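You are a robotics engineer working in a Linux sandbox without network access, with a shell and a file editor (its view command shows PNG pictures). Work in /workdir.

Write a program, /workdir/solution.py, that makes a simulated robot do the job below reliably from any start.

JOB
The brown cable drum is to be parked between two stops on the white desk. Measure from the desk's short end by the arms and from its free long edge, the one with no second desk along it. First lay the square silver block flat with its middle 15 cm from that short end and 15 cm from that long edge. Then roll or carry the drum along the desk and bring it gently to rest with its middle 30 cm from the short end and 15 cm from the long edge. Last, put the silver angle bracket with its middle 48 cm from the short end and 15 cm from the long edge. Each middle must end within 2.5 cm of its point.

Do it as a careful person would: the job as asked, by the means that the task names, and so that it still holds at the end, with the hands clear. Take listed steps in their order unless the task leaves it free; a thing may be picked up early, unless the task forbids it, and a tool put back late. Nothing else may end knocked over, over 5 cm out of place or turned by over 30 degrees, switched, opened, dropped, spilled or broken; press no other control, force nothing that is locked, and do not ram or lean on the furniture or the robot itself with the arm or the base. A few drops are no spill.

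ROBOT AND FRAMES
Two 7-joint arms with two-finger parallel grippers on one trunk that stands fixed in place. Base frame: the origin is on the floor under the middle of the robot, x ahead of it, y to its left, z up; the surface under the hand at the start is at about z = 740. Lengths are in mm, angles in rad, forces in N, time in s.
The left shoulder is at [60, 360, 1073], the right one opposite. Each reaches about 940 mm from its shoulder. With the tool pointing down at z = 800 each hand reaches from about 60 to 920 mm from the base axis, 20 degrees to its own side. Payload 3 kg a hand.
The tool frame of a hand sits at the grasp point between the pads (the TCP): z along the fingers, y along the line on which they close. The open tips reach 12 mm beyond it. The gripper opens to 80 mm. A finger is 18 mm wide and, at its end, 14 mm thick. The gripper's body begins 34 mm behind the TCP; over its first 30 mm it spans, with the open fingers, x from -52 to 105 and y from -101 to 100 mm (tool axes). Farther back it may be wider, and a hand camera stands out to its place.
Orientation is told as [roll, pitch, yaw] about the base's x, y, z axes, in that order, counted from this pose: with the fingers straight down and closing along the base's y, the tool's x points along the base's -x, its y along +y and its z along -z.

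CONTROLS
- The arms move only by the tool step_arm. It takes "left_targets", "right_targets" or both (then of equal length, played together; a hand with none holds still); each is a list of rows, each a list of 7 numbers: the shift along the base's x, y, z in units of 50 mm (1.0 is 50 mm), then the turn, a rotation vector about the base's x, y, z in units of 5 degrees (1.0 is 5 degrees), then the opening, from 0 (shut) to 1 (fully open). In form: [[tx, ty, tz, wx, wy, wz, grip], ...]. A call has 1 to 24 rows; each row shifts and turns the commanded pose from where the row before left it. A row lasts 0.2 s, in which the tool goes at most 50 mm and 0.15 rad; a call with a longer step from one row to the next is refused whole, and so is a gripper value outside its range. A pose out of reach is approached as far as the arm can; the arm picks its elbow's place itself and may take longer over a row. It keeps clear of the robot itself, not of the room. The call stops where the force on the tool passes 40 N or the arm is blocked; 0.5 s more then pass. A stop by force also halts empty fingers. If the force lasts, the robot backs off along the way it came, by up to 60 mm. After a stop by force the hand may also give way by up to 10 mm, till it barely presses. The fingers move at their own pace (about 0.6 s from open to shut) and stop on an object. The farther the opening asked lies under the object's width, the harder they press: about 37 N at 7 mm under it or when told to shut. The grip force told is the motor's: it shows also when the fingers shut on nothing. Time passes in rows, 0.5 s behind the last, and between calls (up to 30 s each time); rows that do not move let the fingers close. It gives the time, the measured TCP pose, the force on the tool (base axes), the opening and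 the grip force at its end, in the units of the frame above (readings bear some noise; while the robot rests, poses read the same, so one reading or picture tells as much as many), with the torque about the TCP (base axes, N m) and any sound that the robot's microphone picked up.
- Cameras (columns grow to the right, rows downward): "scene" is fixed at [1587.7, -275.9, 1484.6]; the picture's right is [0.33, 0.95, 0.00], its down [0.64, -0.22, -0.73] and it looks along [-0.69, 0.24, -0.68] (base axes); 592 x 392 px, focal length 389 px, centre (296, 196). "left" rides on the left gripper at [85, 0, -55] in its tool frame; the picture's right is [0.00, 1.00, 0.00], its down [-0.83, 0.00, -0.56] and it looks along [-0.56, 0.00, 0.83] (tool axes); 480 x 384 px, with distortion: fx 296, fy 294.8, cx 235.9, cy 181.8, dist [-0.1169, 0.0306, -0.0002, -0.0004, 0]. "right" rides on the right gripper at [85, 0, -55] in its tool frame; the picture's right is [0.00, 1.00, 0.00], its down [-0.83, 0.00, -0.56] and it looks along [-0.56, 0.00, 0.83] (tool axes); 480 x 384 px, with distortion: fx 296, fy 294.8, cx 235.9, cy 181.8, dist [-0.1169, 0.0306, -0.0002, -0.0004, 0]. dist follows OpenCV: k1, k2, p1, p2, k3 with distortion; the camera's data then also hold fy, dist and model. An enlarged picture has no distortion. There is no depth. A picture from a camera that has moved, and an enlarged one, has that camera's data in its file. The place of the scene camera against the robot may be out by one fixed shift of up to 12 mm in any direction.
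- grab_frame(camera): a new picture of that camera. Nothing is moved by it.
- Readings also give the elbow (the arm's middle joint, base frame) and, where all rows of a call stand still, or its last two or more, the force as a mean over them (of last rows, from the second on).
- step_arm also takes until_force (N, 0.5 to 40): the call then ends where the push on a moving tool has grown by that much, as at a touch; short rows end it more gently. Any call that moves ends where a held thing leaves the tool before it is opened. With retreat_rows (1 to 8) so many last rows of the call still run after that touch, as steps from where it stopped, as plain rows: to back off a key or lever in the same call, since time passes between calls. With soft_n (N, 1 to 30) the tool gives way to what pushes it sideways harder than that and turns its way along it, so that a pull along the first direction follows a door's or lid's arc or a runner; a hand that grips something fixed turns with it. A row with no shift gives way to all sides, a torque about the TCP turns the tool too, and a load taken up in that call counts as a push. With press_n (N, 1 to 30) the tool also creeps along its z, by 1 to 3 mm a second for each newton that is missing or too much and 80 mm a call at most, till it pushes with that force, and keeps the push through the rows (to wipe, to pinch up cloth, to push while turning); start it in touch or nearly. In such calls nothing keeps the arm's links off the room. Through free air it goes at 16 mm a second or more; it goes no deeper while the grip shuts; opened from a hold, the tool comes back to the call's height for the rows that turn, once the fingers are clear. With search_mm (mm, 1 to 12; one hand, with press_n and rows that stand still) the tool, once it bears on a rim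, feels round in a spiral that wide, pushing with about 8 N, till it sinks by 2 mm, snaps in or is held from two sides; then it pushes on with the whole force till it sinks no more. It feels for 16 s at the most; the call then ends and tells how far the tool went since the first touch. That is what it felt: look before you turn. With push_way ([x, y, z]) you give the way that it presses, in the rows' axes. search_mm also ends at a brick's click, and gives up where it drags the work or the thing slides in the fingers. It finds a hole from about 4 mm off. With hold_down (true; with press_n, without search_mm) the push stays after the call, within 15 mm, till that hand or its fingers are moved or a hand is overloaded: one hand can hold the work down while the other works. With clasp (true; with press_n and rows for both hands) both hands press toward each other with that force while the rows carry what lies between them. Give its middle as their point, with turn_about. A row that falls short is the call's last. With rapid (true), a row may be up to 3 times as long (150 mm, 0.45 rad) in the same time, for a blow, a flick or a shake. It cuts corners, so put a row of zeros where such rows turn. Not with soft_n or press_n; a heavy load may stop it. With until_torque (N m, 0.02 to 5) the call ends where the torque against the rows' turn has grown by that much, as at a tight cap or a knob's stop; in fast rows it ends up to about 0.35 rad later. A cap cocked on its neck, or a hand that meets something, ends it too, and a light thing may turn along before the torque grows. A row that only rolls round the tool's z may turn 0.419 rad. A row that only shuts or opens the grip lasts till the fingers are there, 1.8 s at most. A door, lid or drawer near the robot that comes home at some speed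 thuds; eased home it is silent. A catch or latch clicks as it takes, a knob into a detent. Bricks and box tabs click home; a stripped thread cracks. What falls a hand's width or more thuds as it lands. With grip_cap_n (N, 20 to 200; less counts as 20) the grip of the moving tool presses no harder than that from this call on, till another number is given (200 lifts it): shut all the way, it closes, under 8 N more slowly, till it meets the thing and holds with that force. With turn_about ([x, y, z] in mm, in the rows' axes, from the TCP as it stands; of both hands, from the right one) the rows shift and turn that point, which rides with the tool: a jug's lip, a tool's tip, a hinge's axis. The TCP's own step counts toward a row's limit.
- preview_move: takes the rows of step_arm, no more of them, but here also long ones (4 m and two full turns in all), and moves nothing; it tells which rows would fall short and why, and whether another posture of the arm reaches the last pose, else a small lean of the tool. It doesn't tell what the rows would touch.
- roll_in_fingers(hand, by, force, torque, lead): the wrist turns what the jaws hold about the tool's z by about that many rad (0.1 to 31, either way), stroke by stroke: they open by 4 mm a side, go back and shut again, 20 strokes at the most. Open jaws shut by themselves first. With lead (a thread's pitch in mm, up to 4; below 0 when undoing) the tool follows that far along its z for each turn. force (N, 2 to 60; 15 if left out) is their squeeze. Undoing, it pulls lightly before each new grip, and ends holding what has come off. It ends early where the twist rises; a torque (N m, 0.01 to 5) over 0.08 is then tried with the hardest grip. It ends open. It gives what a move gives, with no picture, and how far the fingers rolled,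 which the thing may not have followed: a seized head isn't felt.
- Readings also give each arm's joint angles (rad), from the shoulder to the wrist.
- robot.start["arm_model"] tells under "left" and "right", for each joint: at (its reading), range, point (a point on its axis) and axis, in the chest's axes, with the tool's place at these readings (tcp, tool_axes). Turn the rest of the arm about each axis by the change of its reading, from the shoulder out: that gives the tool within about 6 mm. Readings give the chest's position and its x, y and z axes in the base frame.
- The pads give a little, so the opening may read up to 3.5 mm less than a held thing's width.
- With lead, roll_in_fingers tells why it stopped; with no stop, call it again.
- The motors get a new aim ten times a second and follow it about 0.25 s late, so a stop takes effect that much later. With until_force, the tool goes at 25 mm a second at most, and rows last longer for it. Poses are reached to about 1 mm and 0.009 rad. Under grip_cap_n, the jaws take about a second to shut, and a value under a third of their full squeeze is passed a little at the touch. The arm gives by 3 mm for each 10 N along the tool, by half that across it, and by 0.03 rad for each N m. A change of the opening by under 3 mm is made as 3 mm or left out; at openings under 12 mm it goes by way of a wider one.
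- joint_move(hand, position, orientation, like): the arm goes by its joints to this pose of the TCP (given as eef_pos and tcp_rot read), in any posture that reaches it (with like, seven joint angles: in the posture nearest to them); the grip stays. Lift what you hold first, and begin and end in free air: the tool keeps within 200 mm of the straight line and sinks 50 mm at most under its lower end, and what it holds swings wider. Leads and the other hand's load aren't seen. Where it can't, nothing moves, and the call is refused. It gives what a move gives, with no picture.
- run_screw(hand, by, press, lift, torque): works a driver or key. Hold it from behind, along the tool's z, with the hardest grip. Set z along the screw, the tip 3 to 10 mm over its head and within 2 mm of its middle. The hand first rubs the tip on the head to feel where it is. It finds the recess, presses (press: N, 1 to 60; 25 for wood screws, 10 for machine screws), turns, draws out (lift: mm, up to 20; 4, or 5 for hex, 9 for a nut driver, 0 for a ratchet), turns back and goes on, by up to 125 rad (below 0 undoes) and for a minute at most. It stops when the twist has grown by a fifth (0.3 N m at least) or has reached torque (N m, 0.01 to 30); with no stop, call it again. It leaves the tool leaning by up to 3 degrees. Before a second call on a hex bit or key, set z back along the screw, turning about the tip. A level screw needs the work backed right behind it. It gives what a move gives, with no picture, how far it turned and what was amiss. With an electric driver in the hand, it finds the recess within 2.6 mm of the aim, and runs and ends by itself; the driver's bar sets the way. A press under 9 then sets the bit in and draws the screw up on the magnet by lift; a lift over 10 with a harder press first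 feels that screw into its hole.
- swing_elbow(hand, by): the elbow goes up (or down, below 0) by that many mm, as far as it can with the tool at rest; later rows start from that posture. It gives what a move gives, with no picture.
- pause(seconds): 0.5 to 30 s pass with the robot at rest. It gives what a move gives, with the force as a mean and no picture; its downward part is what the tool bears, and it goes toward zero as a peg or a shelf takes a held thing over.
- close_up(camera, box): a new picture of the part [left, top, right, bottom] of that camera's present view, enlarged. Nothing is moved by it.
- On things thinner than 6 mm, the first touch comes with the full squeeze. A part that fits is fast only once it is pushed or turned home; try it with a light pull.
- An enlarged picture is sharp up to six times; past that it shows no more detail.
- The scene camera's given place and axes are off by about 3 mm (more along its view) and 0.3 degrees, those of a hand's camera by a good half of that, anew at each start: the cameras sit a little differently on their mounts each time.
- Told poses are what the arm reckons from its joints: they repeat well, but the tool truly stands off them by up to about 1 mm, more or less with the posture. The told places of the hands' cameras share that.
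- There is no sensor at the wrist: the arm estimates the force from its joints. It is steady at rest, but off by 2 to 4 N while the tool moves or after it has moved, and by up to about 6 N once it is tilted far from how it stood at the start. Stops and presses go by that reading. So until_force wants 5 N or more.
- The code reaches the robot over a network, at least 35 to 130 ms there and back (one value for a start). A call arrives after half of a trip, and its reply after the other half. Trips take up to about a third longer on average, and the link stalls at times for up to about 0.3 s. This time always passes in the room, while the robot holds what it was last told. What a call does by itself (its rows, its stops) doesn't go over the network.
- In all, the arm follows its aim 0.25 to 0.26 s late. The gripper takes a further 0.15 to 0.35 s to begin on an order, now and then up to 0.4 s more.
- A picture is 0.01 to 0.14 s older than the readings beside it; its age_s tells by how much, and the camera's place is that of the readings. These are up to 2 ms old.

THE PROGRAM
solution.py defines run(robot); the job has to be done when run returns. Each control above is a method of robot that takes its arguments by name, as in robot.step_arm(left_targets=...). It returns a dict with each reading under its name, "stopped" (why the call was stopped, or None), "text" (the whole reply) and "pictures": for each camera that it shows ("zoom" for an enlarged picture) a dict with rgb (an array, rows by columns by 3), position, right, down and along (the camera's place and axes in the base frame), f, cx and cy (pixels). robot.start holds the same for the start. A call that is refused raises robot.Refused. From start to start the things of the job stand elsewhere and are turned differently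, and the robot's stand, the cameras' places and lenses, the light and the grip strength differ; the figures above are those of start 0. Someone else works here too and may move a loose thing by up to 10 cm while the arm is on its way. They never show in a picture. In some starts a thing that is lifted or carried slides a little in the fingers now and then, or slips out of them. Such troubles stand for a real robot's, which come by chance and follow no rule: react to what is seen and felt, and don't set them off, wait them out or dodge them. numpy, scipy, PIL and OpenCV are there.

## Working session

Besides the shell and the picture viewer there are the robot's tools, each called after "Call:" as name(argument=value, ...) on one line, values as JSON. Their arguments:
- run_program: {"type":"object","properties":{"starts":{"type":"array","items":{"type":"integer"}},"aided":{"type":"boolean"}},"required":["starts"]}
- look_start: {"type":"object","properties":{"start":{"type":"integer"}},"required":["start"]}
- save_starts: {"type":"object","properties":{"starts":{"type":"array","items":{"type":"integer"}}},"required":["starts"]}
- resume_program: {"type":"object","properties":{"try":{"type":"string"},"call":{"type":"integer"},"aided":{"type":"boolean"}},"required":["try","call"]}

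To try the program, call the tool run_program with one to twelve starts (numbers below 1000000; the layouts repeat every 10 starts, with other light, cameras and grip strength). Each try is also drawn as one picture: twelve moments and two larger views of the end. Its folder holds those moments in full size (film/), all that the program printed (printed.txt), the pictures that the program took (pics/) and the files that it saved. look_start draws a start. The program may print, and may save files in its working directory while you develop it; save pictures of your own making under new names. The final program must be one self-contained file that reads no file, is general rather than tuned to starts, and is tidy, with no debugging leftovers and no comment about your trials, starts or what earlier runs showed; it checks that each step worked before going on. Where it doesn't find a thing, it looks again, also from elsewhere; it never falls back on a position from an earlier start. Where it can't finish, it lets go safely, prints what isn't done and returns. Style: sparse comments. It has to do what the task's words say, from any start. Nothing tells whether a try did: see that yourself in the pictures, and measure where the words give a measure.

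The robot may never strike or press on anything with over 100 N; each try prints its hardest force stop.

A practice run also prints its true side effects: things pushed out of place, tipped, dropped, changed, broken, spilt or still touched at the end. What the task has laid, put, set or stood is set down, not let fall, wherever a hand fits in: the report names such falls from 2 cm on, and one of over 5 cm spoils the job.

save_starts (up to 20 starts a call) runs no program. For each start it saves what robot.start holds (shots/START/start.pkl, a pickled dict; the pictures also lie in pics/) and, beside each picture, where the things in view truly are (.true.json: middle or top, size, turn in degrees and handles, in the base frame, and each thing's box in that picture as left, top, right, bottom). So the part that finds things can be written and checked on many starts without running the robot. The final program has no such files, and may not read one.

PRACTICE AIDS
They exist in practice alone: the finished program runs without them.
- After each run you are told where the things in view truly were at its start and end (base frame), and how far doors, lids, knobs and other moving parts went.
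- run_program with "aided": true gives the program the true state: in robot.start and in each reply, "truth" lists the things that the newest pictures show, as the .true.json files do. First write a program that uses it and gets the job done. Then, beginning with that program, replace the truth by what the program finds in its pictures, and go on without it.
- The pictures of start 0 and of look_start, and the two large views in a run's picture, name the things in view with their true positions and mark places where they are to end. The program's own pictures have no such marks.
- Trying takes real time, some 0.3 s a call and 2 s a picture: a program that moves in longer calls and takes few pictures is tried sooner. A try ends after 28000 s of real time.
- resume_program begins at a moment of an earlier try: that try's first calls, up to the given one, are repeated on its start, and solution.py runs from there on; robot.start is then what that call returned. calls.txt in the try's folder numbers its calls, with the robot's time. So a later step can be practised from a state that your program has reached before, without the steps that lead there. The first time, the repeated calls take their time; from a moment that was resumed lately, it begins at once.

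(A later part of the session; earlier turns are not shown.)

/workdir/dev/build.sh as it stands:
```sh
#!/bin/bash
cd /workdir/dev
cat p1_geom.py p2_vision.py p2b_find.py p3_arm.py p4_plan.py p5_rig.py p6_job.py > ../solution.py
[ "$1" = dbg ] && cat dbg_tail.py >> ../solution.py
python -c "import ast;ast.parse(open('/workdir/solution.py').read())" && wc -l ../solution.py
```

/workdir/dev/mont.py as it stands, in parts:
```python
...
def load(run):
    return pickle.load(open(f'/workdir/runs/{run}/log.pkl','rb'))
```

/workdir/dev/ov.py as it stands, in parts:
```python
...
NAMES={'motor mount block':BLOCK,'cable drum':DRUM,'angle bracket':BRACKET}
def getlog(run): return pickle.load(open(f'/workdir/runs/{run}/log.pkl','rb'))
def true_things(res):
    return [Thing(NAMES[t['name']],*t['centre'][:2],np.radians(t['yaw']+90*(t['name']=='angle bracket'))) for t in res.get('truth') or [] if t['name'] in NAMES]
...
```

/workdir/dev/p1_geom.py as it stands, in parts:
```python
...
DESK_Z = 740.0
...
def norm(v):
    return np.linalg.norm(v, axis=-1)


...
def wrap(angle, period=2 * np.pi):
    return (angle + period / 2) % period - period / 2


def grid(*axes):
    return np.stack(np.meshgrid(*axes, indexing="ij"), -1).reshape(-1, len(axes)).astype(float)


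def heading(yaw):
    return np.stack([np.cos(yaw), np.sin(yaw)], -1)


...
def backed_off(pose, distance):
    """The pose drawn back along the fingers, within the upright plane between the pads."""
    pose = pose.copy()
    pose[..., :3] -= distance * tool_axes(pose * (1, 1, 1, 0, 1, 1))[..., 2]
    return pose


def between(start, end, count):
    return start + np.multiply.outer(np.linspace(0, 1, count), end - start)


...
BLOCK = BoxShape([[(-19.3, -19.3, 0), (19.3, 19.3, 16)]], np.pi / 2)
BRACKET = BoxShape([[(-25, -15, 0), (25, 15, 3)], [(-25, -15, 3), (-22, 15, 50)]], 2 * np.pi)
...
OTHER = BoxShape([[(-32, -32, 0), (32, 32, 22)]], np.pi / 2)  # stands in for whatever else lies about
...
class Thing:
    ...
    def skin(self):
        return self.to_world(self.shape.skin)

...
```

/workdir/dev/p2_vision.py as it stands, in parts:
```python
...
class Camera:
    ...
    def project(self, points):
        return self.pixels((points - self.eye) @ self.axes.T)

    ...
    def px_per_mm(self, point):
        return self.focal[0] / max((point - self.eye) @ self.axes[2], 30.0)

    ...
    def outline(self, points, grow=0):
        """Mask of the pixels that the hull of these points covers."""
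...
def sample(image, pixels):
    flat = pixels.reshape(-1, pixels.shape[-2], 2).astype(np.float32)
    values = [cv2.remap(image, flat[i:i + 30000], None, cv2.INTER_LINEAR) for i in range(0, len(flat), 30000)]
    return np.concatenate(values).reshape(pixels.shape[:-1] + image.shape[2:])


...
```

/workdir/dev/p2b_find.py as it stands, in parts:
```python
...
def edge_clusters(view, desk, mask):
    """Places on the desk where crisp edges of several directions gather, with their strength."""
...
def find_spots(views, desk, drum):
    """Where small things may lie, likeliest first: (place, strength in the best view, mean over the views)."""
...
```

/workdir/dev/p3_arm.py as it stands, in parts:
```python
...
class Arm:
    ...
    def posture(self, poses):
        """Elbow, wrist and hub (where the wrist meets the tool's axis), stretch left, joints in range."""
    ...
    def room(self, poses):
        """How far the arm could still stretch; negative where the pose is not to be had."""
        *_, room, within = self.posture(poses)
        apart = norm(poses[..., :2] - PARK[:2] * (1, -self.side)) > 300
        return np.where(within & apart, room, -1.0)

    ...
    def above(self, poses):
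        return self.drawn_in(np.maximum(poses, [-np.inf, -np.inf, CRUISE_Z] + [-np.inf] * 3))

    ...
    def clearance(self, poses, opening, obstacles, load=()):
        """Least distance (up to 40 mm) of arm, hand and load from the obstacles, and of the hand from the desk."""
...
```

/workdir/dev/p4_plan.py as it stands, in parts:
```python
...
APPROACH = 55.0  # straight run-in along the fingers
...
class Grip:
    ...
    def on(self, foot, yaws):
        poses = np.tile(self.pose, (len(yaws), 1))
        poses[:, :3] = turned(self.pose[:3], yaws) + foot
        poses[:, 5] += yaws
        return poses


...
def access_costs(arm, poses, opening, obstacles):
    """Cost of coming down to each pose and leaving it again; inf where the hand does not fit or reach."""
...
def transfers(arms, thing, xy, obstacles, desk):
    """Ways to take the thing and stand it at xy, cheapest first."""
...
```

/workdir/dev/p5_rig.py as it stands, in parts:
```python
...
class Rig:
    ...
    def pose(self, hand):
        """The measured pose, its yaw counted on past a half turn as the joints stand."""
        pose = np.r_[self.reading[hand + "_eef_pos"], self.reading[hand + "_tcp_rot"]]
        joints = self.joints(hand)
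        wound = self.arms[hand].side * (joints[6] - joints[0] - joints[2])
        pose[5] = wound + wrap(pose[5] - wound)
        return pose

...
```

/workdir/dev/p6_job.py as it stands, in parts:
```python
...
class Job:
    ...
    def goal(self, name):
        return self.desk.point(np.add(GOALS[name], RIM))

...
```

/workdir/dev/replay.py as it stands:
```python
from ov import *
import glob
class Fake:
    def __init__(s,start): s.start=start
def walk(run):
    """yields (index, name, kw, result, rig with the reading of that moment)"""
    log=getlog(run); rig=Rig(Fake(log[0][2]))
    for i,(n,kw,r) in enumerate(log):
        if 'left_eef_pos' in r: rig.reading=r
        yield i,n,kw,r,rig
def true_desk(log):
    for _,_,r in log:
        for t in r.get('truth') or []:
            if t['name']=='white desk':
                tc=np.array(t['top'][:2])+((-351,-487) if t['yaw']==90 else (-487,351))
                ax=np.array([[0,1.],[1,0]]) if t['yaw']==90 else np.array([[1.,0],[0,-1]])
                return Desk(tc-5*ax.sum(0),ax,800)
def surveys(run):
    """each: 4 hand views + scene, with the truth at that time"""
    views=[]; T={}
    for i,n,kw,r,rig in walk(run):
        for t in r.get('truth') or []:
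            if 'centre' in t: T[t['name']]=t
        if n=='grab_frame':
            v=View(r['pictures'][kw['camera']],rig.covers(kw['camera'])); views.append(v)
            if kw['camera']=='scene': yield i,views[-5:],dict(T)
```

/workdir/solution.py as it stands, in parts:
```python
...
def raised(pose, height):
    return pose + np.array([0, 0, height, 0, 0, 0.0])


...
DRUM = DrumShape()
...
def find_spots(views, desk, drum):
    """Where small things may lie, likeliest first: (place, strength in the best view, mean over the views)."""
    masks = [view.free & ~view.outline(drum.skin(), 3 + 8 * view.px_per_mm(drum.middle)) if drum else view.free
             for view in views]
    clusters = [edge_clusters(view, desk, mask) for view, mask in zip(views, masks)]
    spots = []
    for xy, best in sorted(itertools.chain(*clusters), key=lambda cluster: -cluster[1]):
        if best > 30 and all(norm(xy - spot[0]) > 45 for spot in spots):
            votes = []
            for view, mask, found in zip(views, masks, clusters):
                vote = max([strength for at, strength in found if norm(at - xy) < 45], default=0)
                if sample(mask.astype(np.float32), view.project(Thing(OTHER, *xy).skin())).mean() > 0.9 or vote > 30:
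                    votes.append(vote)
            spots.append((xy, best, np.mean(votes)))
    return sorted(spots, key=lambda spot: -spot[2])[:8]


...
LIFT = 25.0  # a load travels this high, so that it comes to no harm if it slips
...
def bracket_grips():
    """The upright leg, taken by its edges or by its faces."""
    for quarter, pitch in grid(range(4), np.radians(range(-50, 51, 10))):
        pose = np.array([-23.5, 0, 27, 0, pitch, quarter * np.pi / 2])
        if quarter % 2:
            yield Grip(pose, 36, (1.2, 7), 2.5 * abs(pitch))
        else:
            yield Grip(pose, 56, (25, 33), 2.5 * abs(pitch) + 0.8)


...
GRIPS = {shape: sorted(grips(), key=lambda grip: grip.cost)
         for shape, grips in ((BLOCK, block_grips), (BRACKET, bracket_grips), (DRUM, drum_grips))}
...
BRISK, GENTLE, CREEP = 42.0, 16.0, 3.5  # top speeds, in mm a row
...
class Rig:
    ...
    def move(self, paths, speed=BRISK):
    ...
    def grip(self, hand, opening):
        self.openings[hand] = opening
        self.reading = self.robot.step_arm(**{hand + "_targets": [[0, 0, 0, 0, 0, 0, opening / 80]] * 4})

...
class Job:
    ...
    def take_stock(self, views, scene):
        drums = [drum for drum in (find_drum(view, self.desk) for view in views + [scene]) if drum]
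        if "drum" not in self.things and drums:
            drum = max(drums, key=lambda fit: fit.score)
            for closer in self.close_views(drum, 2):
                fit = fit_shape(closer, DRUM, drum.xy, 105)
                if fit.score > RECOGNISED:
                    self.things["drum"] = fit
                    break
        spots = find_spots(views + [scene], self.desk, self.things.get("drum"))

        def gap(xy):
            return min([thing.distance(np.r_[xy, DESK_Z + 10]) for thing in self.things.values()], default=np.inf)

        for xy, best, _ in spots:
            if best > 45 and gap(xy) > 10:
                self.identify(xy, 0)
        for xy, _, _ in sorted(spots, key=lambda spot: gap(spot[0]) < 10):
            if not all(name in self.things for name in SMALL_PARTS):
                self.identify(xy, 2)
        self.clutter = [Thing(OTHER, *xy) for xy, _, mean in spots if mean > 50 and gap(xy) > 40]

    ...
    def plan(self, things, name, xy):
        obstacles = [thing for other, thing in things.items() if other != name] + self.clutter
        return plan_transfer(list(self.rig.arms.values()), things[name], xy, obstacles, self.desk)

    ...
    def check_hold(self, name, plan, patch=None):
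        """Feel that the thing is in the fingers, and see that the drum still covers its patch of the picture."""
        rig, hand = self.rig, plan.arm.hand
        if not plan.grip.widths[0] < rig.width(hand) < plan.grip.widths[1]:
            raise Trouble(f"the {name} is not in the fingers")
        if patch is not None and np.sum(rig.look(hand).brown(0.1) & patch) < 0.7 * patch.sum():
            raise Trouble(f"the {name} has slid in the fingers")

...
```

```bash
cd /workdir/dev && cat exp_fl.py | head -50; cat > exp_forced.py <<'EOF'


# test only: flange grips alone for the first drum move; the bracket is let fall once from carrying height
_all = GRIPS[DRUM]
GRIPS[DRUM] = [grip for grip in _all if grip.tilts]
_carry, _state = Job.carry, {"dropped": False}


def _forced(self, name, plan, pick):
    if name == "drum":
        GRIPS[DRUM] = _all
    if name == "bracket" and not _state["dropped"]:
        _state["dropped"] = True
        hand = plan.arm.hand
        self.rig.move({hand: [raised(pick, LIFT)]}, GENTLE)
        self.rig.grip(hand, plan.grip.opening)
        self.rig.grip(hand, 0)
        self.check_hold(name, plan)
    return _carry(self, name, plan, pick)


Job.carry = _forced
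EOF
./build.sh dbg; cat exp_forced.py >> ../solution.py
(python t_rand.py all 1000 60 > /tmp/r1.txt &  python t_rand.py any 2000 60 > /tmp/r2.txt; wait); for f in /tmp/r1.txt /tmp/r2.txt; do echo $f $(wc -l < $f); grep -E "FAIL|LOOP" $f; done
```

```text
def run(robot):
    rig = Rig(robot); hand = 'right'; arm = rig.arms[hand]; out = []
    def tr(r=None):
        return [t for t in (r or rig.reading)['truth'] if t['name'] == 'cable drum'][0]
    def s(r=None):
        t = tr(r); d = np.subtract(t['centre'], [*home, 838])
        return f"{d @ np.r_[heading(yaw), 0]:.0f}/{d @ np.r_[heading(yaw + np.pi / 2), 0]:.0f},z{d[2]:.0f},t{t['tilt']},y{t['yaw']:.0f} F={rig.reading[hand+'_wrist_force'][2]} w={rig.width(hand)}"
    rig.reading = robot.pause(seconds=0.5)
    t = tr(); home = np.array(t['centre'][:2]); yaw = np.radians(t['yaw'])
    rig.send(arm, np.r_[home, 1000, 0, 0, yaw])
    for side, depth, roll, pitch, opening, unroll in [(29.5, 7, 0, 0, 24, 0), (29.5, 7, 0, 30, 24, 0), (29.5, 7, 8, 0, 24, 0), (29.5, 7, 8, 0, 24, 1), (29.5, 7, 16, 0, 24, 1), (29.5, 7, -16, 0, 24, 1),
                                             (0, 27, 8, 0, 80, 0), (0, 27, 12, 0, 80, 0), (0, 27, 12, 0, 80, 1)]:
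        t = tr(); yaw = np.radians(t['yaw']); roll, pitch = np.radians([roll, pitch])
        th = Thing(DRUM, *t['centre'][:2], yaw)
        pick = np.r_[th.to_world(np.array([(98 - depth) * np.sin(pitch), side, 98 + (98 - depth) * np.cos(pitch)])), roll, pitch, yaw]
        line = f"side={side} roll={np.degrees(roll):.0f} pitch={np.degrees(pitch):.0f} un={unroll} {s()}"
        try:
            rig.openings[hand] = opening
            rig.move({hand: [backed_off(pick, 55)]}); rig.follow({hand: [pick]}, GENTLE, until_force=10)
            line += f"\n   short {travel(rig.pose(hand), pick):.1f} {s()}"
            rig.grip(hand, 0); line += "\n   grip " + s()
            rig.follow({hand: [raised(pick, 25)]}, GENTLE); line += " | lift " + s()
            rig.follow({hand: [raised(pick, 25) + (-60, 0, 0, 0, 0, 0), raised(pick, 25)]}, GENTLE); line += " | moved " + s()
            place = pick * (1, 1, 1, 1 - unroll, 1, 1)
            rig.follow({hand: [raised(place, 25)]}, GENTLE); line += " | over " + s()
            rig.follow({hand: [raised(place, -12)]}, CREEP, until_force=6); line += f"\n   down {rig.pose(hand)[2] - place[2]:.1f} " + s()
            rig.grip(hand, opening); line += " | open " + s()
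            rig.follow({hand: [backed_off(rig.pose(hand), 55)]}, GENTLE)
            rig.wait(2); line += " | rest " + s()
        finally:
            out.append(line)
            open('notes.txt', 'w').write('\n'.join(out) + '\n')
1355 ../solution.py
Still running in the background as job /tmp/bash_jobs.1000/1c33b4dfa33c (pid 7403).
```

Call:
run_program(starts=[3006,3003,3009,3002,3005,3000], aided=true)

```text
start 3006: the program ran to its end; ended at 174 s after 115 calls; force stops 0; side effects: none; picture: runs/027_start3006/film.png
truly, at the start (base frame, mm): motor mount block middle [802.0, -78.0, 748.0], turned -56.0 degrees; white desk top [900.0, 0.0, 740.0], turned 90.0 degrees; cable drum middle [853.0, 101.0, 838.0], turned 90.0 degrees; angle bracket middle [747.0, 328.0, 765.0], turned -35.0 degrees
truly, at the end (base frame, mm): motor mount block middle [698.0, -336.0, 748.0], turned -90.0 degrees; white desk top [900.0, 0.0, 740.0], turned 90.0 degrees; cable drum middle [699.0, -188.0, 838.0], turned 89.0 degrees; angle bracket middle [698.0, -5.0, 765.0], turned -90.0 degrees
Looking again: the block is no longer where it was.
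The block stands 3 mm from its point.
The drum stands 7 mm from its point.
The bracket stands 0 mm from its point.
Done.

start 3003: the program ran to its end; ended at 300 s after 212 calls; force stops 0; side effects: none; picture: runs/027_start3003/film.png
truly, at the start (base frame, mm): motor mount block middle [598.0, 86.0, 748.0], turned 60.0 degrees; white desk top [900.0, 0.0, 740.0], turned 90.0 degrees; cable drum middle [845.0, 146.0, 838.0], turned 90.0 degrees; angle bracket middle [690.0, 242.0, 765.0], turned 159.0 degrees
truly, at the end (base frame, mm): motor mount block middle [694.0, -336.0, 748.0], turned 0.0 degrees; white desk top [900.0, 0.0, 740.0], turned 90.0 degrees; cable drum middle [695.0, -180.0, 838.0], turned 90.0 degrees; angle bracket middle [695.0, -11.0, 765.0], turned 90.0 degrees
Looking again: a move was stopped (stopped in row 14 (right hand): the held thing left the tool; the commanded pose is now the measured one).
Looking again: a move was stopped (stopped in row 5 (right hand): the held thing left the tool; the commanded pose is now the measured one).
Looking again: the block is no longer where it was.
Looking again: a move was stopped (stopped in row 10 (right hand): the held thing left the tool; the commanded pose is now the measured one).
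The block stands 2 mm from its point.
Looking again: a move was stopped (stopped in row 8 (left hand): the held thing left the tool; the commanded pose is now the measured one).
The drum stands 6 mm from its point.
The bracket stands 2 mm from its point.
Done.

start 3009: the program ran to its end; ended at 149 s after 89 calls; force stops 0; side effects: none; picture: runs/027_start3009/film.png
truly, at the start (base frame, mm): motor mount block middle [580.0, -188.0, 748.0], turned -170.0 degrees; white desk top [700.0, -150.0, 740.0], turned 0.0 degrees; cable drum middle [828.0, -380.0, 838.0], turned 0.0 degrees; angle bracket middle [650.0, -109.0, 765.0], turned 64.0 degrees; nylon gear middle [450.0, -338.0, 747.0], turned 0.0 degrees
truly, at the end (base frame, mm): motor mount block middle [363.0, 52.0, 748.0], turned -179.0 degrees; white desk top [700.0, -150.0, 740.0], turned 0.0 degrees; cable drum middle [516.0, 51.0, 838.0], turned 0.0 degrees; angle bracket middle [699.0, 54.0, 765.0], turned 49.0 degrees; nylon gear middle [450.0, -338.0, 747.0], turned 0.0 degrees
truly, parts that move: blue tool box lid turns from 0 (shut) to 100 (open) degrees: -0 at the start, -0 to -0 on the way, -0 at the end
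The block stands 1 mm from its point.
The drum stands 2 mm from its point.
The bracket stands 4 mm from its point.
Done.

start 3002: the program ran to its end; ended at 213 s after 128 calls; force stops 0; side effects: none; picture: runs/027_start3002/film.png
truly, at the start (base frame, mm): motor mount block middle [571.0, 15.0, 748.0], turned 46.0 degrees; white desk top [700.0, -250.0, 740.0], turned 0.0 degrees; cable drum middle [617.0, -363.0, 838.0], turned 0.0 degrees; angle bracket middle [861.0, -183.0, 765.0], turned -62.0 degrees; nylon gear middle [383.0, -300.0, 747.0], turned 0.0 degrees
truly, at the end (base frame, mm): motor mount block middle [360.0, -49.0, 748.0], turned 1.0 degrees; white desk top [700.0, -250.0, 740.0], turned 0.0 degrees; cable drum middle [513.0, -47.0, 838.0], turned 0.0 degrees; angle bracket middle [689.0, -46.0, 765.0], turned 73.0 degrees; nylon gear middle [383.0, -300.0, 747.0], turned 0.0 degrees
Looking again: the block is not in the fingers.
The block stands 2 mm from its point.
The drum stands 3 mm from its point.
The bracket stands 2 mm from its point.
Done.

start 3005: the program ran to its end; ended at 157 s after 88 calls; force stops 0; side effects: none; picture: runs/027_start3005/film.png
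truly, at the start (base frame, mm): motor mount block middle [663.0, 18.0, 748.0], turned 129.0 degrees; white desk top [950.0, -50.0, 740.0], turned 90.0 degrees; cable drum middle [748.0, 18.0, 838.0], turned 90.0 degrees; angle bracket middle [698.0, 339.0, 765.0], turned -71.0 degrees
truly, at the end (base frame, mm): motor mount block middle [747.0, -389.0, 748.0], turned 88.0 degrees; white desk top [950.0, -50.0, 740.0], turned 90.0 degrees; cable drum middle [747.0, -234.0, 838.0], turned 90.0 degrees; angle bracket middle [747.0, -61.0, 765.0], turned -90.0 degrees
The block stands 1 mm from its point.
The drum stands 3 mm from its point.
The bracket stands 1 mm from its point.
Done.

start 3000: the program ran to its end; ended at 153 s after 99 calls; force stops 0; side effects: none; picture: runs/027_start3000/film.png
truly, at the start (base frame, mm): motor mount block middle [622.0, -146.0, 748.0], turned -13.0 degrees; white desk top [900.0, 100.0, 740.0], turned 90.0 degrees; cable drum middle [707.0, 99.0, 838.0], turned 90.0 degrees; angle bracket middle [649.0, 286.0, 765.0], turned 135.0 degrees
truly, at the end (base frame, mm): motor mount block middle [696.0, -239.0, 748.0], turned 1.0 degrees; white desk top [900.0, 100.0, 740.0], turned 90.0 degrees; cable drum middle [694.0, -94.0, 838.0], turned 90.0 degrees; angle bracket middle [692.0, 83.0, 765.0], turned 90.0 degrees
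The block stands 2 mm from its point.
Looking again: a move was stopped (stopped in row 3 (right hand): the held thing left the tool; the commanded pose is now the measured one).
The drum stands 2 mm from its point.
The bracket stands 6 mm from its point.
Done.
```

```bash
cd /workdir && for r in runs/027_*; do echo $r; grep -E "PLAN drum" $r/notes.txt | cut -c1-150; done; for f in /tmp/r1.txt /tmp/r2.txt; do echo $f $(wc -l < $f); grep -E "FAIL|LOOP" $f; done
```

```text
runs/027_start3000
  PLAN drum right open=30 pick=[676.0, 98.0, 929.0] [-7.0, 0.0, 90.0] place=[664.0, -90.0, 929.0] [-0.0, 0.0, 90.0] via=[] cost=6.9 clutter=[[940.0, -
  PLAN drum left open=80 pick=[704.0, 97.0, 910.0] [0.0, -10.0, -90.0] place=[694.0, -90.0, 910.0] [0.0, -10.0, -90.0] via=[] cost=0.7 clutter=[[940.0
runs/027_start3002
  PLAN drum right open=30 pick=[617.0, -335.0, 929.0] [-7.0, 0.0, 0.0] place=[510.0, -17.0, 929.0] [-0.0, 0.0, 0.0] via=[] cost=6.7 clutter=[[399.0, -
runs/027_start3003
  PLAN drum left open=30 pick=[812.0, 161.0, 928.0] [7.0, -10.0, -90.0] place=[666.0, -171.0, 928.0] [0.0, -10.0, -90.0] via=[] cost=7.9 clutter=[[936
  PLAN drum right open=80 pick=[756.0, -98.0, 909.0] [0.0, 0.0, 90.0] place=[696.0, -187.0, 909.0] [0.0, 0.0, 90.0] via=[] cost=0.2 clutter=[[956.0, -
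  PLAN drum right open=80 pick=[755.0, -107.0, 909.0] [0.0, 0.0, 90.0] place=[696.0, -187.0, 909.0] [0.0, 0.0, 90.0] via=[] cost=0.2 clutter=[[956.0, 
runs/027_start3005
  PLAN drum right open=30 pick=[718.0, 17.0, 929.0] [-7.0, 0.0, 90.0] place=[717.0, -239.0, 929.0] [-0.0, 0.0, 90.0] via=[] cost=6.9 clutter=[[1005.0,
runs/027_start3006
  PLAN drum left open=30 pick=[826.0, 132.0, 924.0] [7.0, -20.0, -91.0] place=[668.0, -156.0, 924.0] [0.0, -20.0, -90.0] via=[] cost=7.9 clutter=[[938
runs/027_start3009
  PLAN drum right open=30 pick=[828.0, -352.0, 929.0] [-7.0, 0.0, 0.0] place=[514.0, 81.0, 929.0] [-0.0, 0.0, -0.0] via=[[513.0, -129.0, 954.0]] cost=
/tmp/r1.txt 60
1006 bl5 FAIL the drum to its {'block': (907.0, -258.0, 63), 'drum': (1015.0, 159.0, 107), 'bracket': (707.0, 166.0, 326)} 34s
1013 bl0 FAIL the drum to its {'block': (660.0, -3.0, 330), 'drum': (996.0, 192.0, 104), 'bracket': (719.0, 362.0, 555)} 35s
1016 bl0 FAIL the drum to its {'block': (706.0, 6.0, 86), 'drum': (947.0, 135.0, 80), 'bracket': (682.0, 486.0, 336)} 38s
1028 bl0 dr1 FAIL the bracket to  {'block': (558.0, -66.0, 171), 'drum': (847.0, -206.0, 25), 'bracket': (1002.0, 84.0, 480)} 42s
1042 bl0 dr0 FAIL the bracket to  {'block': (750.0, -219.0, 277), 'drum': (725.0, -420.0, 10), 'bracket': (933.0, -97.0, 134)} 32s
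1046 bl1 FAIL the drum to its {'block': (761.0, 2.0, 207), 'drum': (926.0, 111.0, 81), 'bracket': (596.0, 394.0, 397)} 39s
1058 bl0 dr0 FAIL the bracket to  {'block': (505.0, -6.0, 90), 'drum': (787.0, -209.0, 2), 'bracket': (862.0, 15.0, 217)} 67s
/tmp/r2.txt 60
2008 bl0 dr0 FAIL the bracket to  {'block': (539.0, -56.0, -100), 'drum': (750.0, -64.0, 0), 'bracket': (832.0, -8.0, 214)} 66s
2056 bl1 FAIL the drum to its {'block': (802.0, -78.0, -56), 'drum': (923.0, 108.0, 77), 'bracket': (747.0, 328.0, 55)} 45s
```

```bash
cd /workdir/dev && cat > t_br.py <<'EOF'
from ov import *
from replay import Fake,true_desk
log=getlog('014_start58'); desk=true_desk(log); job=Job(Fake(log[0][2])); job.desk=desk
arms=list(job.rig.arms.values())
obs=[Thing(DRUM,*job.goal('drum'),0),Thing(BLOCK,*job.goal('block'),0)]
for xy,yaw in (((832,-8),214),((862,15),217),((933,-97),134)):
    th=Thing(BRACKET,*xy,np.radians(yaw)); print(xy,yaw)
    for o,label in ((obs,'with drum'),([],'alone')):
        ok=[]
        for grip,arm in itertools.product(GRIPS[BRACKET],arms):
            picks=grip.on(th.foot,wrap(th.yaw)+2*np.pi*np.arange(-2,2))
            c=access_costs(arm,picks,grip.opening,o)
            if np.isfinite(c).any(): ok.append((arm.hand[0],*np.degrees(grip.pose[4:]).round().astype(int).tolist(),round(float(c.min()),1)))
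        print('  ',label,ok)
    print('   transfers',len(transfers(arms,th,job.goal('bracket'),obs,desk)))
    best=[]
    for grip,arm in itertools.product(GRIPS[BRACKET],arms):
        picks=grip.on(th.foot,wrap(th.yaw)+2*np.pi*np.arange(-2,2))
        r=arm.room(picks); p=picks[r.argmax()][None]
        if r.max()>-1 or arm.posture(p)[3][0]>0:
            ready=backed_off(p,APPROACH)
            st=np.concatenate([between(p,ready,3),between(ready,arm.above(ready),6)[1:],[raised(p,LIFT)]])[:,0]
            best.append((arm.hand[0],np.degrees(grip.pose[4:]).round().astype(int).tolist(),round(np.degrees(p[0,5])),arm.room(st).round().astype(int).tolist(),int(arm.clearance(st,grip.opening,obs).min())))
    for b in best: print('     ',b)
EOF
python t_br.py
```

```text
(832, -8) 214
   with drum []
   alone []
   transfers 0
      ('l', [-40, 90], -56, [-1, 15, 30, 38, 44, 48, 49, 49, 4], -9)
      ('r', [40, 0], -866, [-1, -1, -1, -1, -1, -1, -1, -1, -1], -20)
      ('r', [-40, 180], 34, [5, 18, 21, 41, 56, 65, 69, 70, 12], -20)
(862, 15) 217
   with drum []
   alone []
   transfers 0
(933, -97) 134
   with drum []
   alone []
   transfers 0
```

```bash
cd /workdir/dev && cat > t_cov.py <<'EOF'
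from ov import *
from replay import Fake,true_desk
log=getlog('014_start58'); job=Job(Fake(log[0][2])); arms=list(job.rig.arms.values())
def maxx(shape,grips,y,yaw):
    xs=np.arange(780,981,10.0); best=0
    for grip,arm in itertools.product(grips,arms):
        if arm.side*y<-1: continue
        p=grip.on(np.array([0,y,DESK_Z]),np.array([yaw]))[0]; p[5]=wrap(p[5])
        todo=xs[xs>best]
        if not len(todo): break
        ps=np.tile(p,(len(todo),1)); ps[:,0]+=todo
        ps=np.vstack([ps+(0,0,0,0,0,k*2*np.pi) for k in (-1,0,1)]); ok=arm.room(ps)>0
        if ok.any():
            c=access_costs(arm,ps[ok],grip.opening,[])
            if np.isfinite(c).any(): best=max(best,np.tile(todo,3)[ok][np.isfinite(c)].max())
    return int(best)
def table(shape,grips,yaws,ys=(0,-100)):
    for y in ys: print('  y',y,[maxx(shape,grips,y,np.radians(a)) for a in yaws],flush=True)
if __name__=='__main__':
    print('bracket');table(BRACKET,GRIPS[BRACKET],range(0,360,20))
    print('block');table(BLOCK,GRIPS[BLOCK],range(0,90,20))
    print('drum');table(DRUM,GRIPS[DRUM],(0,90))
EOF
time python t_cov.py
python - <<'EOF'
import glob,pickle,numpy as np
for run in sorted(glob.glob('/workdir/runs/01[4-9]_*')+glob.glob('/workdir/runs/02[014-7]_*')):
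    try: log=pickle.load(open(run+'/log.pkl','rb'))
    except: continue
    first=None; last=None; 
    for n,kw,r in log:
        if n=='step_arm' and any(row[6]==0 for h in('left','right') for row in kw.get(h+'_targets',[])): break
        for t in r.get('truth') or []:
            if t['name']=='motor mount block': last=np.array(t['centre'][:2]); first=last if first is None else first
    if first is not None and np.linalg.norm(last-first)>15: print((int(run.split('start')[1])%10,*map(int,last-first)),end=' ')
EOF
```

```text
bracket
  y 0 [870, 870, 850, 860, 860, 860, 820, 820, 820, 820, 820, 820, 820, 860, 860, 860, 850, 870]
  y -100 [910, 910, 880, 890, 900, 890, 860, 870, 860, 870, 860, 840, 860, 870, 890, 870, 890, 900]
block
  y 0 [860, 850, 850, 860, 850]
  y -100 [890, 890, 900, 890, 890]
drum
  y 0 [930, 900]
  y -100 [960, 920]
(7, -22, -85) (4, 78, 16) (5, -28, 86) (6, -19, -48) (1, 55, -16) (3, 62, 14) (8, -94, 8) (3, 54, -21) (0, -41, 48) (4, 80, 26) (6, 5, -79) (7, 89, -20) (9, 40, -66) (6, -57, 50) (7, 82, 29) (1, -75, 55) (2, 36, -52) (6, 62, -35) (2, -55, 37) (9, -18, -72) (6, -7, 91) (6, 25, 70) (4, 21, 59) (7, 52, 4) (1, 13, -75) (9, -76, -24) (9, -18, 95) (2, -82, 11) (3, 77, 21) (8, 38, -69) (2, -36, 49) (6, -9, -68) 
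real	0m4.452s
user	0m4.071s
sys	0m0.116s
```

```bash
cd /workdir/dev && cat > t_cov2.py <<'EOF'
from t_cov import *
def br(z,pitches,near=0):
    for quarter, pitch in grid(range(4), np.radians(pitches)):
        pose = np.array([-23.5, 0, z, 0, pitch, quarter * np.pi / 2])
        if quarter%2: pose[:2]+=near*np.sign(pitch)*heading(pose[5])
        yield Grip(pose, 36 if quarter%2 else 56, (1.2, 7), 2.5 * abs(pitch))
for z,p in ((27,range(-50,51,10)),(34,range(-30,61,10)),(38,range(-35,61,5)),(41,range(-40,66,5))):
    print('bracket',z,p); table(BRACKET,list(br(z,p)),range(0,360,20))
def bl(pitches,near=0):
    for turn, pitch in np.radians(grid(range(0, 360, 15), pitches)):
        skew = abs(wrap(turn, np.pi / 2))
        height = 12 * np.cos(pitch) + 9 * abs(np.sin(pitch)) + 2.5
        pose = np.r_[(6+near*(skew<0.1)) * np.sin(pitch) * heading(turn), height, 0, pitch, turn]
        yield Grip(pose, 66 if skew<0.1 else 78, (35, 44), 2.5 * abs(pitch))
for p,n in ((range(-20,41,10),0),(range(-25,46,5),0),(range(-25,46,5),10)):
    print('block',p,n); table(BLOCK,list(bl(p,n)),range(0,90,10))
print(arms[0].ranges, arms[0].upper,arms[0].fore,arms[0].wrist_height,arms[0].wrist_offset)
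EOF
time python t_cov2.py
```

```text
bracket 27 range(-50, 51, 10)
  y 0 [870, 870, 850, 860, 860, 860, 820, 820, 820, 820, 820, 820, 820, 860, 860, 860, 850, 870]
  y -100 [910, 910, 880, 890, 900, 890, 860, 870, 860, 870, 860, 840, 860, 870, 890, 870, 890, 900]
bracket 34 range(-30, 61, 10)
  y 0 [870, 870, 870, 860, 860, 860, 840, 830, 820, 830, 820, 830, 840, 860, 860, 860, 870, 870]
  y -100 [920, 910, 900, 890, 900, 890, 880, 870, 860, 870, 860, 860, 860, 870, 890, 890, 890, 900]
bracket 38 range(-35, 61, 5)
  y 0 [880, 880, 880, 870, 860, 860, 850, 830, 830, 830, 830, 840, 850, 860, 860, 870, 880, 880]
  y -100 [920, 920, 910, 900, 900, 900, 890, 870, 860, 870, 870, 860, 860, 880, 890, 900, 900, 900]
bracket 41 range(-40, 66, 5)
  y 0 [880, 880, 880, 870, 860, 870, 850, 840, 830, 830, 830, 840, 850, 870, 860, 870, 880, 880]
  y -100 [920, 920, 910, 900, 900, 900, 890, 870, 870, 870, 870, 870, 860, 880, 900, 900, 900, 900]
block range(-20, 41, 10) 0
  y 0 [860, 850, 850, 860, 850, 850, 860, 850, 850]
  y -100 [890, 900, 890, 890, 900, 890, 890, 900, 890]
block range(-25, 46, 5) 0
  y 0 [860, 850, 850, 860, 850, 850, 860, 850, 850]
  y -100 [890, 900, 890, 890, 900, 890, 890, 900, 890]
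block range(-25, 46, 5) 10
  y 0 [860, 860, 860, 860, 850, 850, 860, 860, 860]
  y -100 [900, 900, 900, 890, 900, 890, 890, 900, 890]
[[-2.86234  2.86234]
 [-1.72788  1.72788]
 [-2.86234  2.86234]
 [ 0.10472  3.03687]
 [-2.86234  2.86234]
 [-0.57596  3.12414]
 [-3.64774  2.07694]] 326.6242642548162 392.8070646004218 206.98187000000001 87.99465413684689
real	0m18.850s
user	0m18.241s
sys	0m0.130s
```

```bash
cd /workdir/dev && cat > t_clut.py <<'EOF'
import re,glob,numpy as np
gear={0:(950,-241),2:(383,-300),4:(450,-185),8:(360,-250),9:(450,-338),3:(950,-113)}
n=0; seen=0; runs=0
for run in sorted(glob.glob('/workdir/runs/01[6-9]_*')+glob.glob('/workdir/runs/02[014-7]_*')):
    try: t=open(run+'/notes.txt').read()
    except: continue
    l=int(run.split('start')[1])%10; runs+=1
    S=set(m.group(1)+'|'+m.group(2) for m in re.finditer(r'clutter=(\[.*?\]) corner=(\[.*?\])',t))
    for s in S:
        c,corner=map(eval,s.split('|')); n+=1
        uv=[((y-corner[1],x-corner[0]) if l in (0,1,3,5,6,7) else (x-corner[0],corner[1]-y)) for x,y in c]
        if len(uv)!=1: print(run[-14:],[(round(u),round(v)) for u,v in uv])
print(runs,n)
EOF
python t_clut.py
```

```text
/024_start2005 [(382, 406), (489, 247)]
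/024_start2005 [(382, 403), (492, 243)]
/024_start2016 [(354, 396), (649, 561), (694, 495)]
/024_start2016 [(351, 391), (656, 556), (691, 496)]
025_start31410 [(164, 424), (639, 539)]
103 179
```

```bash
cd /workdir/dev && cat > t_glint.py <<'EOF'
from replay import *
ims=[]
for run in ('024_start2005','024_start2016','025_start31410'):
    log=getlog(run); desk=true_desk(log)
    for i,views,T in surveys(run):
        drum=[t for t in true_things({'truth':T.values()}) if t.shape is DRUM][0]
        spots=find_spots(views,desk,drum)
        known=[np.array(t['centre'][:2]) for t in T.values()]
        for xy,best,mean in spots:
            label=min(T.values(),key=lambda t:norm(xy-t['centre'][:2])); far=norm(xy-label['centre'][:2])>50
            votes=[]
            for v in views:
                mask=v.free&~v.outline(drum.skin(),3+8*v.px_per_mm(drum.middle))
                votes.append((int(max([s for at,s in edge_clusters(v,desk,mask) if norm(at-xy)<45],default=0)),round(float(sample(mask.astype(np.float32),v.project(Thing(OTHER,*xy).skin())).mean()),1)))
            if mean>35: print(run,i,xy.round(),int(best),int(mean),'-' if far else label['name'],votes)
            if far and mean>50 and len(ims)<3:
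                row=[]
                for v in views:
                    p=v.project(np.r_[xy,750]); row.append(cv2.resize(cv2.getRectSubPix(v.rgb.astype(np.uint8),(90,90),tuple(map(float,np.clip(p,0,v.size-1)))),(270,270),interpolation=cv2.INTER_CUBIC))
                ims.append(np.hstack(row))
cv2.imwrite('ov.png',np.vstack(ims)[...,::-1])
EOF
python t_glint.py
```

```text
024_start2005 8 [656.  16.] 129 111 motor mount block [(0, 0.0), (0, 0.2), (117, 1.0), (129, 1.0), (88, 0.8)]
024_start2005 8 [696. 340.] 100 90 angle bracket [(80, 1.0), (0, 0.0), (100, 1.0), (0, 0.0), (16, 0.6)]
024_start2005 8 [ 992. -160.] 100 70 - [(0, 0.0), (0, 0.0), (42, 0.5), (69, 1.0), (100, 1.0)]
024_start2005 8 [832. -54.] 53 53 - [(0, 0.0), (0, 0.4), (0, 0.0), (0, 0.4), (53, 1.0)]
024_start2005 43 [662.  16.] 125 108 motor mount block [(0, 0.0), (25, 0.2), (120, 0.9), (125, 0.9), (78, 0.7)]
024_start2005 43 [702. 336.] 86 85 angle bracket [(86, 1.0), (0, 0.0), (83, 1.0), (0, 0.0), (17, 0.5)]
024_start2005 43 [ 992. -160.] 97 78 nylon gear [(0, 0.0), (0, 0.0), (47, 0.5), (90, 1.0), (97, 1.0)]
024_start2005 43 [832. -50.] 54 54 - [(0, 0.0), (0, 0.3), (0, 0.0), (0, 0.4), (54, 1.0)]
024_start2005 100 [ 752. -394.] 121 109 motor mount block [(0, 0.0), (99, 1.0), (0, 0.0), (106, 1.0), (121, 1.0)]
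024_start2005 100 [696. 336.] 89 86 angle bracket [(88, 1.0), (0, 0.0), (89, 1.0), (0, 0.0), (79, 1.0)]
024_start2005 100 [ 996. -160.] 98 65 nylon gear [(0, 0.0), (0, 0.0), (50, 0.8), (49, 1.0), (98, 1.0)]
024_start2005 140 [ 752. -394.] 121 119 motor mount block [(0, 0.0), (116, 1.0), (0, 0.0), (119, 1.0), (121, 1.0)]
024_start2005 140 [692. 336.] 93 85 angle bracket [(85, 1.0), (0, 0.0), (93, 1.0), (0, 0.0), (79, 1.0)]
024_start2005 140 [ 992. -160.] 98 79 nylon gear [(0, 0.0), (0, 0.0), (58, 0.8), (81, 1.0), (98, 1.0)]
024_start2016 7 [ 932. -144.] 113 108 - [(0, 0.0), (0, 0.1), (102, 1.0), (113, 1.0), (108, 1.0)]
024_start2016 7 [792. -74.] 127 105 motor mount block [(0, 0.0), (92, 0.7), (127, 1.0), (110, 1.0), (92, 1.0)]
024_start2016 7 [752. 330.] 122 92 angle bracket [(96, 1.0), (0, 0.0), (122, 1.0), (0, 0.0), (57, 0.7)]
024_start2016 7 [1096.  166.] 66 66 - [(0, 0.0), (0, 0.0), (0, 0.8), (0, 0.0), (66, 1.0)]
024_start2016 7 [1036.  200.] 67 50 - [(0, 0.0), (0, 0.0), (32, 0.7), (0, 0.0), (67, 1.0)]
024_start2016 35 [ 936. -140.] 110 105 nylon gear [(0, 0.0), (0, 0.0), (100, 0.9), (110, 1.0), (105, 1.0)]
024_start2016 35 [786.   6.] 131 102 motor mount block [(0, 0.0), (0, 0.0), (121, 0.9), (131, 0.9), (53, 0.6)]
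024_start2016 35 [746. 326.] 123 94 angle bracket [(103, 1.0), (0, 0.0), (123, 1.0), (0, 0.0), (56, 0.6)]
024_start2016 35 [1096.  156.] 64 64 - [(0, 0.0), (0, 0.0), (0, 0.7), (0, 0.1), (64, 1.0)]
024_start2016 35 [1036.  206.] 64 51 - [(0, 0.0), (0, 0.0), (37, 0.8), (0, 0.0), (64, 1.0)]
025_start31410 7 [656. 296.] 104 103 angle bracket [(104, 1.0), (0, 0.0), (102, 1.0), (0, 0.0), (102, 1.0)]
025_start31410 7 [ 962. -224.] 110 99 nylon gear [(0, 0.0), (0, 0.0), (108, 1.0), (78, 1.0), (110, 1.0)]
025_start31410 7 [ 612. -144.] 108 87 motor mount block [(101, 0.8), (103, 1.0), (67, 0.4), (108, 1.0), (57, 0.7)]
025_start31410 7 [1082.  250.] 54 54 - [(0, 0.0), (0, 0.0), (54, 1.0), (0, 0.8), (0, 0.4)]
```

View /workdir/dev/ov.png

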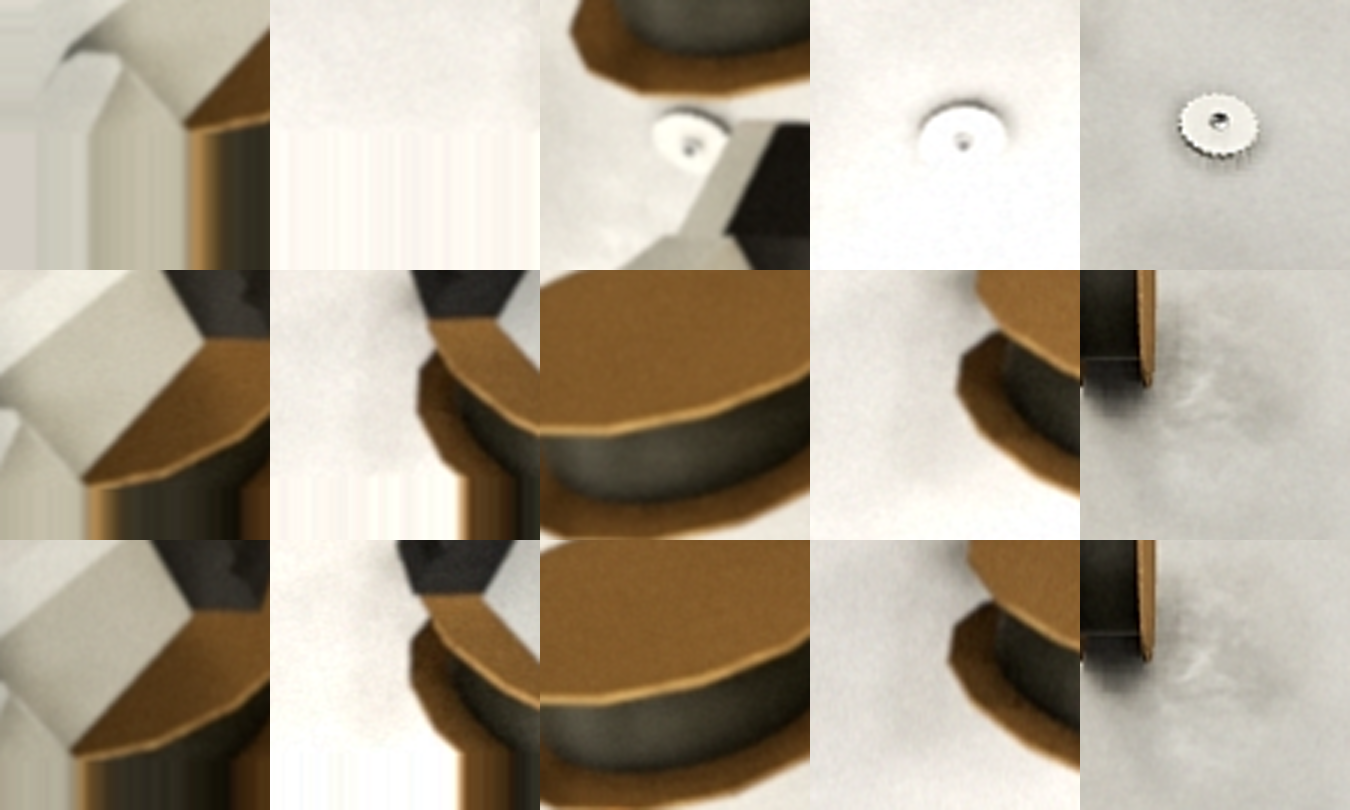

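```bash
cd /workdir/dev && cat > t_glint2.py <<'EOF'
from replay import *
part=int(sys.argv[1]); out=[]
for k,path in enumerate(sorted(glob.glob('/workdir/runs/01[6-8]_*')+glob.glob('/workdir/runs/02[014-7]_*'))):
    if k%2!=part: continue
    run=path.split('/')[-1]
    try: log=getlog(run)
    except Exception: continue
    desk=true_desk(log)
    gear=[t['centre'][:2] for _,_,r in log for t in r.get('truth') or [] if t['name']=='nylon gear']
    if not gear: continue
    for i,views,T in surveys(run):
        drum=[t for t in true_things({'truth':T.values()}) if t.shape is DRUM][0]
        known={n:np.array(t['centre'][:2]) for n,t in T.items() if n in NAMES}; known['gear']=np.array(gear[0])
        masks=[v.free&~v.outline(drum.skin(),3+8*v.px_per_mm(drum.middle)) for v in views]
        cl=[edge_clusters(v,desk,m) for v,m in zip(views,masks)]
        for xy,best,mean in find_spots(views,desk,drum):
            votes=[]
            for v,m,f in zip(views,masks,cl):
                vote=max([s for at,s in f if norm(at-xy)<45],default=0)
                if sample(m.astype(np.float32),v.project(Thing(OTHER,*xy).skin())).mean()>0.9 or vote>30: votes.append(vote)
            name=min(known,key=lambda n:norm(known[n]-xy))
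            out.append((run,i,name if norm(known[name]-xy)<60 else '-',xy,votes))
pickle.dump(out,open(f'/tmp/gl{part}.pkl','wb'))
EOF
(OMP_NUM_THREADS=1 python t_glint2.py 0 & OMP_NUM_THREADS=1 python t_glint2.py 1; wait)
python - <<'EOF'
import pickle,numpy as np
o=pickle.load(open('/tmp/gl0.pkl','rb'))+pickle.load(open('/tmp/gl1.pkl','rb'))
for k in (0,0.5,1):
    f=lambda v:sum(v)/(len(v)+k)
    best={}
    for r,i,n,xy,v in o:
        if n=='gear': best[r,i]=max(best.get((r,i),0),f(v))
    g=sorted(best.values()); x=sorted(f(v) for r,i,n,xy,v in o if n=='-')
    print(k,'gear lowest',np.round(g[:8]),'false highest',np.round(x[-10:]),len(g),len(x))
print('gear views',np.bincount([len(v) for r,i,n,xy,v in o if n=='gear']))
EOF
```

```text
0 gear lowest [55. 66. 68. 68. 71. 72. 72. 72.] false highest [50. 51. 54. 54. 55. 55. 57. 65. 67. 82.] 195 338
0.5 gear lowest [44. 48. 48. 54. 55. 57. 58. 58.] false highest [36. 36. 36. 37. 38. 40. 41. 43. 45. 54.] 195 338
1 gear lowest [36. 36. 37. 45. 45. 46. 46. 47.] false highest [27. 27. 27. 28. 29. 32. 33. 33. 34. 41.] 195 338
gear views [ 0 11 91 93]
```

```bash
cd /workdir/dev && python - <<'EOF'
import glob
def s(a,b):
    fs=[f for f in glob.glob('p[0-9]*.py') if a in open(f).read()]; assert len(fs)==1,(a,fs)
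    t=open(fs[0]).read(); assert t.count(a)==1; open(fs[0],'w').write(t.replace(a,b))
s('(place, strength in the best view, mean over the views)."""','(place, strength in the best view, support from all views)."""')
s('spots.append((xy, best, np.mean(votes)))','spots.append((xy, best, sum(votes) / (len(votes) + 1)))  # a glint shows in one view only')
s('for xy, _, mean in spots if mean > 50 and','for xy, _, support in spots if support > 34 and')
s('''    """The upright leg, taken by its edges or by its faces."""
    for quarter, pitch in grid(range(4), np.radians(range(-50, 51, 10))):
        pose = np.array([-23.5, 0, 27, 0, pitch, quarter * np.pi / 2])
''','''    """The upright leg, taken by its edges or by its faces; near its top if the hand leans far."""
    for quarter, pitch in grid(range(4), np.radians([-35, -28, *range(-20, 61, 10)])):
        pose = np.array([-23.5, 0, 27 if -0.4 < pitch < 0.8 else 39, 0, pitch, quarter * np.pi / 2])
''')
EOF
cat > exp_high.py <<'EOF'


# test only: the first bracket move may use only the steepest grips that can be planned
_grips, _plan = GRIPS[BRACKET], Job.plan
_job_run = run


def run(robot):
    pick = int(np.asarray(robot.start["pictures"]["scene"]["rgb"]).sum()) % 4
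    quarters = (0, 2) if pick % 2 else (1, 3)
    steep = [g for g in _grips if round(g.pose[5] / (np.pi / 2)) in quarters and (g.pose[4] < -0.55 if pick // 2 else g.pose[4] > 1.0)]
    tall = [g for g in _grips if g.pose[2] > 30]

    def plan(self, things, name, xy):
        if name != "bracket" or self.laid["bracket"]:
            GRIPS[BRACKET] = _grips
            return _plan(self, things, name, xy)
        for GRIPS[BRACKET] in (steep, [g for g in tall if g.pose[4] < -0.55 or g.pose[4] > 1.0], tall, _grips):
            found = _plan(self, things, name, xy)
            if found:
                return found
    Job.plan = plan
    _job_run(robot)
EOF
python t_cov.py | head -3; ./build.sh dbg; cat exp_high.py >> ../solution.py
```

```text
bracket
  y 0 [870, 880, 880, 870, 860, 860, 850, 840, 830, 820, 830, 840, 850, 860, 860, 870, 880, 880]
  y -100 [910, 920, 910, 900, 900, 900, 890, 870, 860, 870, 870, 870, 860, 870, 890, 900, 900, 900]
1355 ../solution.pyTraceback (most recent call last):
  File "/workdir/dev/t_cov.py", line 21, in <module>
    print('block');table(BLOCK,GRIPS[BLOCK],range(0,90,20))
                   ~~~~~^^^^^^^^^^^^^^^^^^^^^^^^^^^^^^^^^^^
  File "/workdir/dev/t_cov.py", line 18, in table
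    for y in ys: print('  y',y,[maxx(shape,grips,y,np.radians(a)) for a in yaws],flush=True)
                 ~~~~~^^^^^^^^^^^^^^^^^^^^^^^^^^^^^^^^^^^^^^^^^^^^^^^^^^^^^^^^^^^^^^^^^^^^^^
BrokenPipeError: [Errno 32] Broken pipe
Exception ignored on flushing sys.stdout:
BrokenPipeError: [Errno 32] Broken pipe
```

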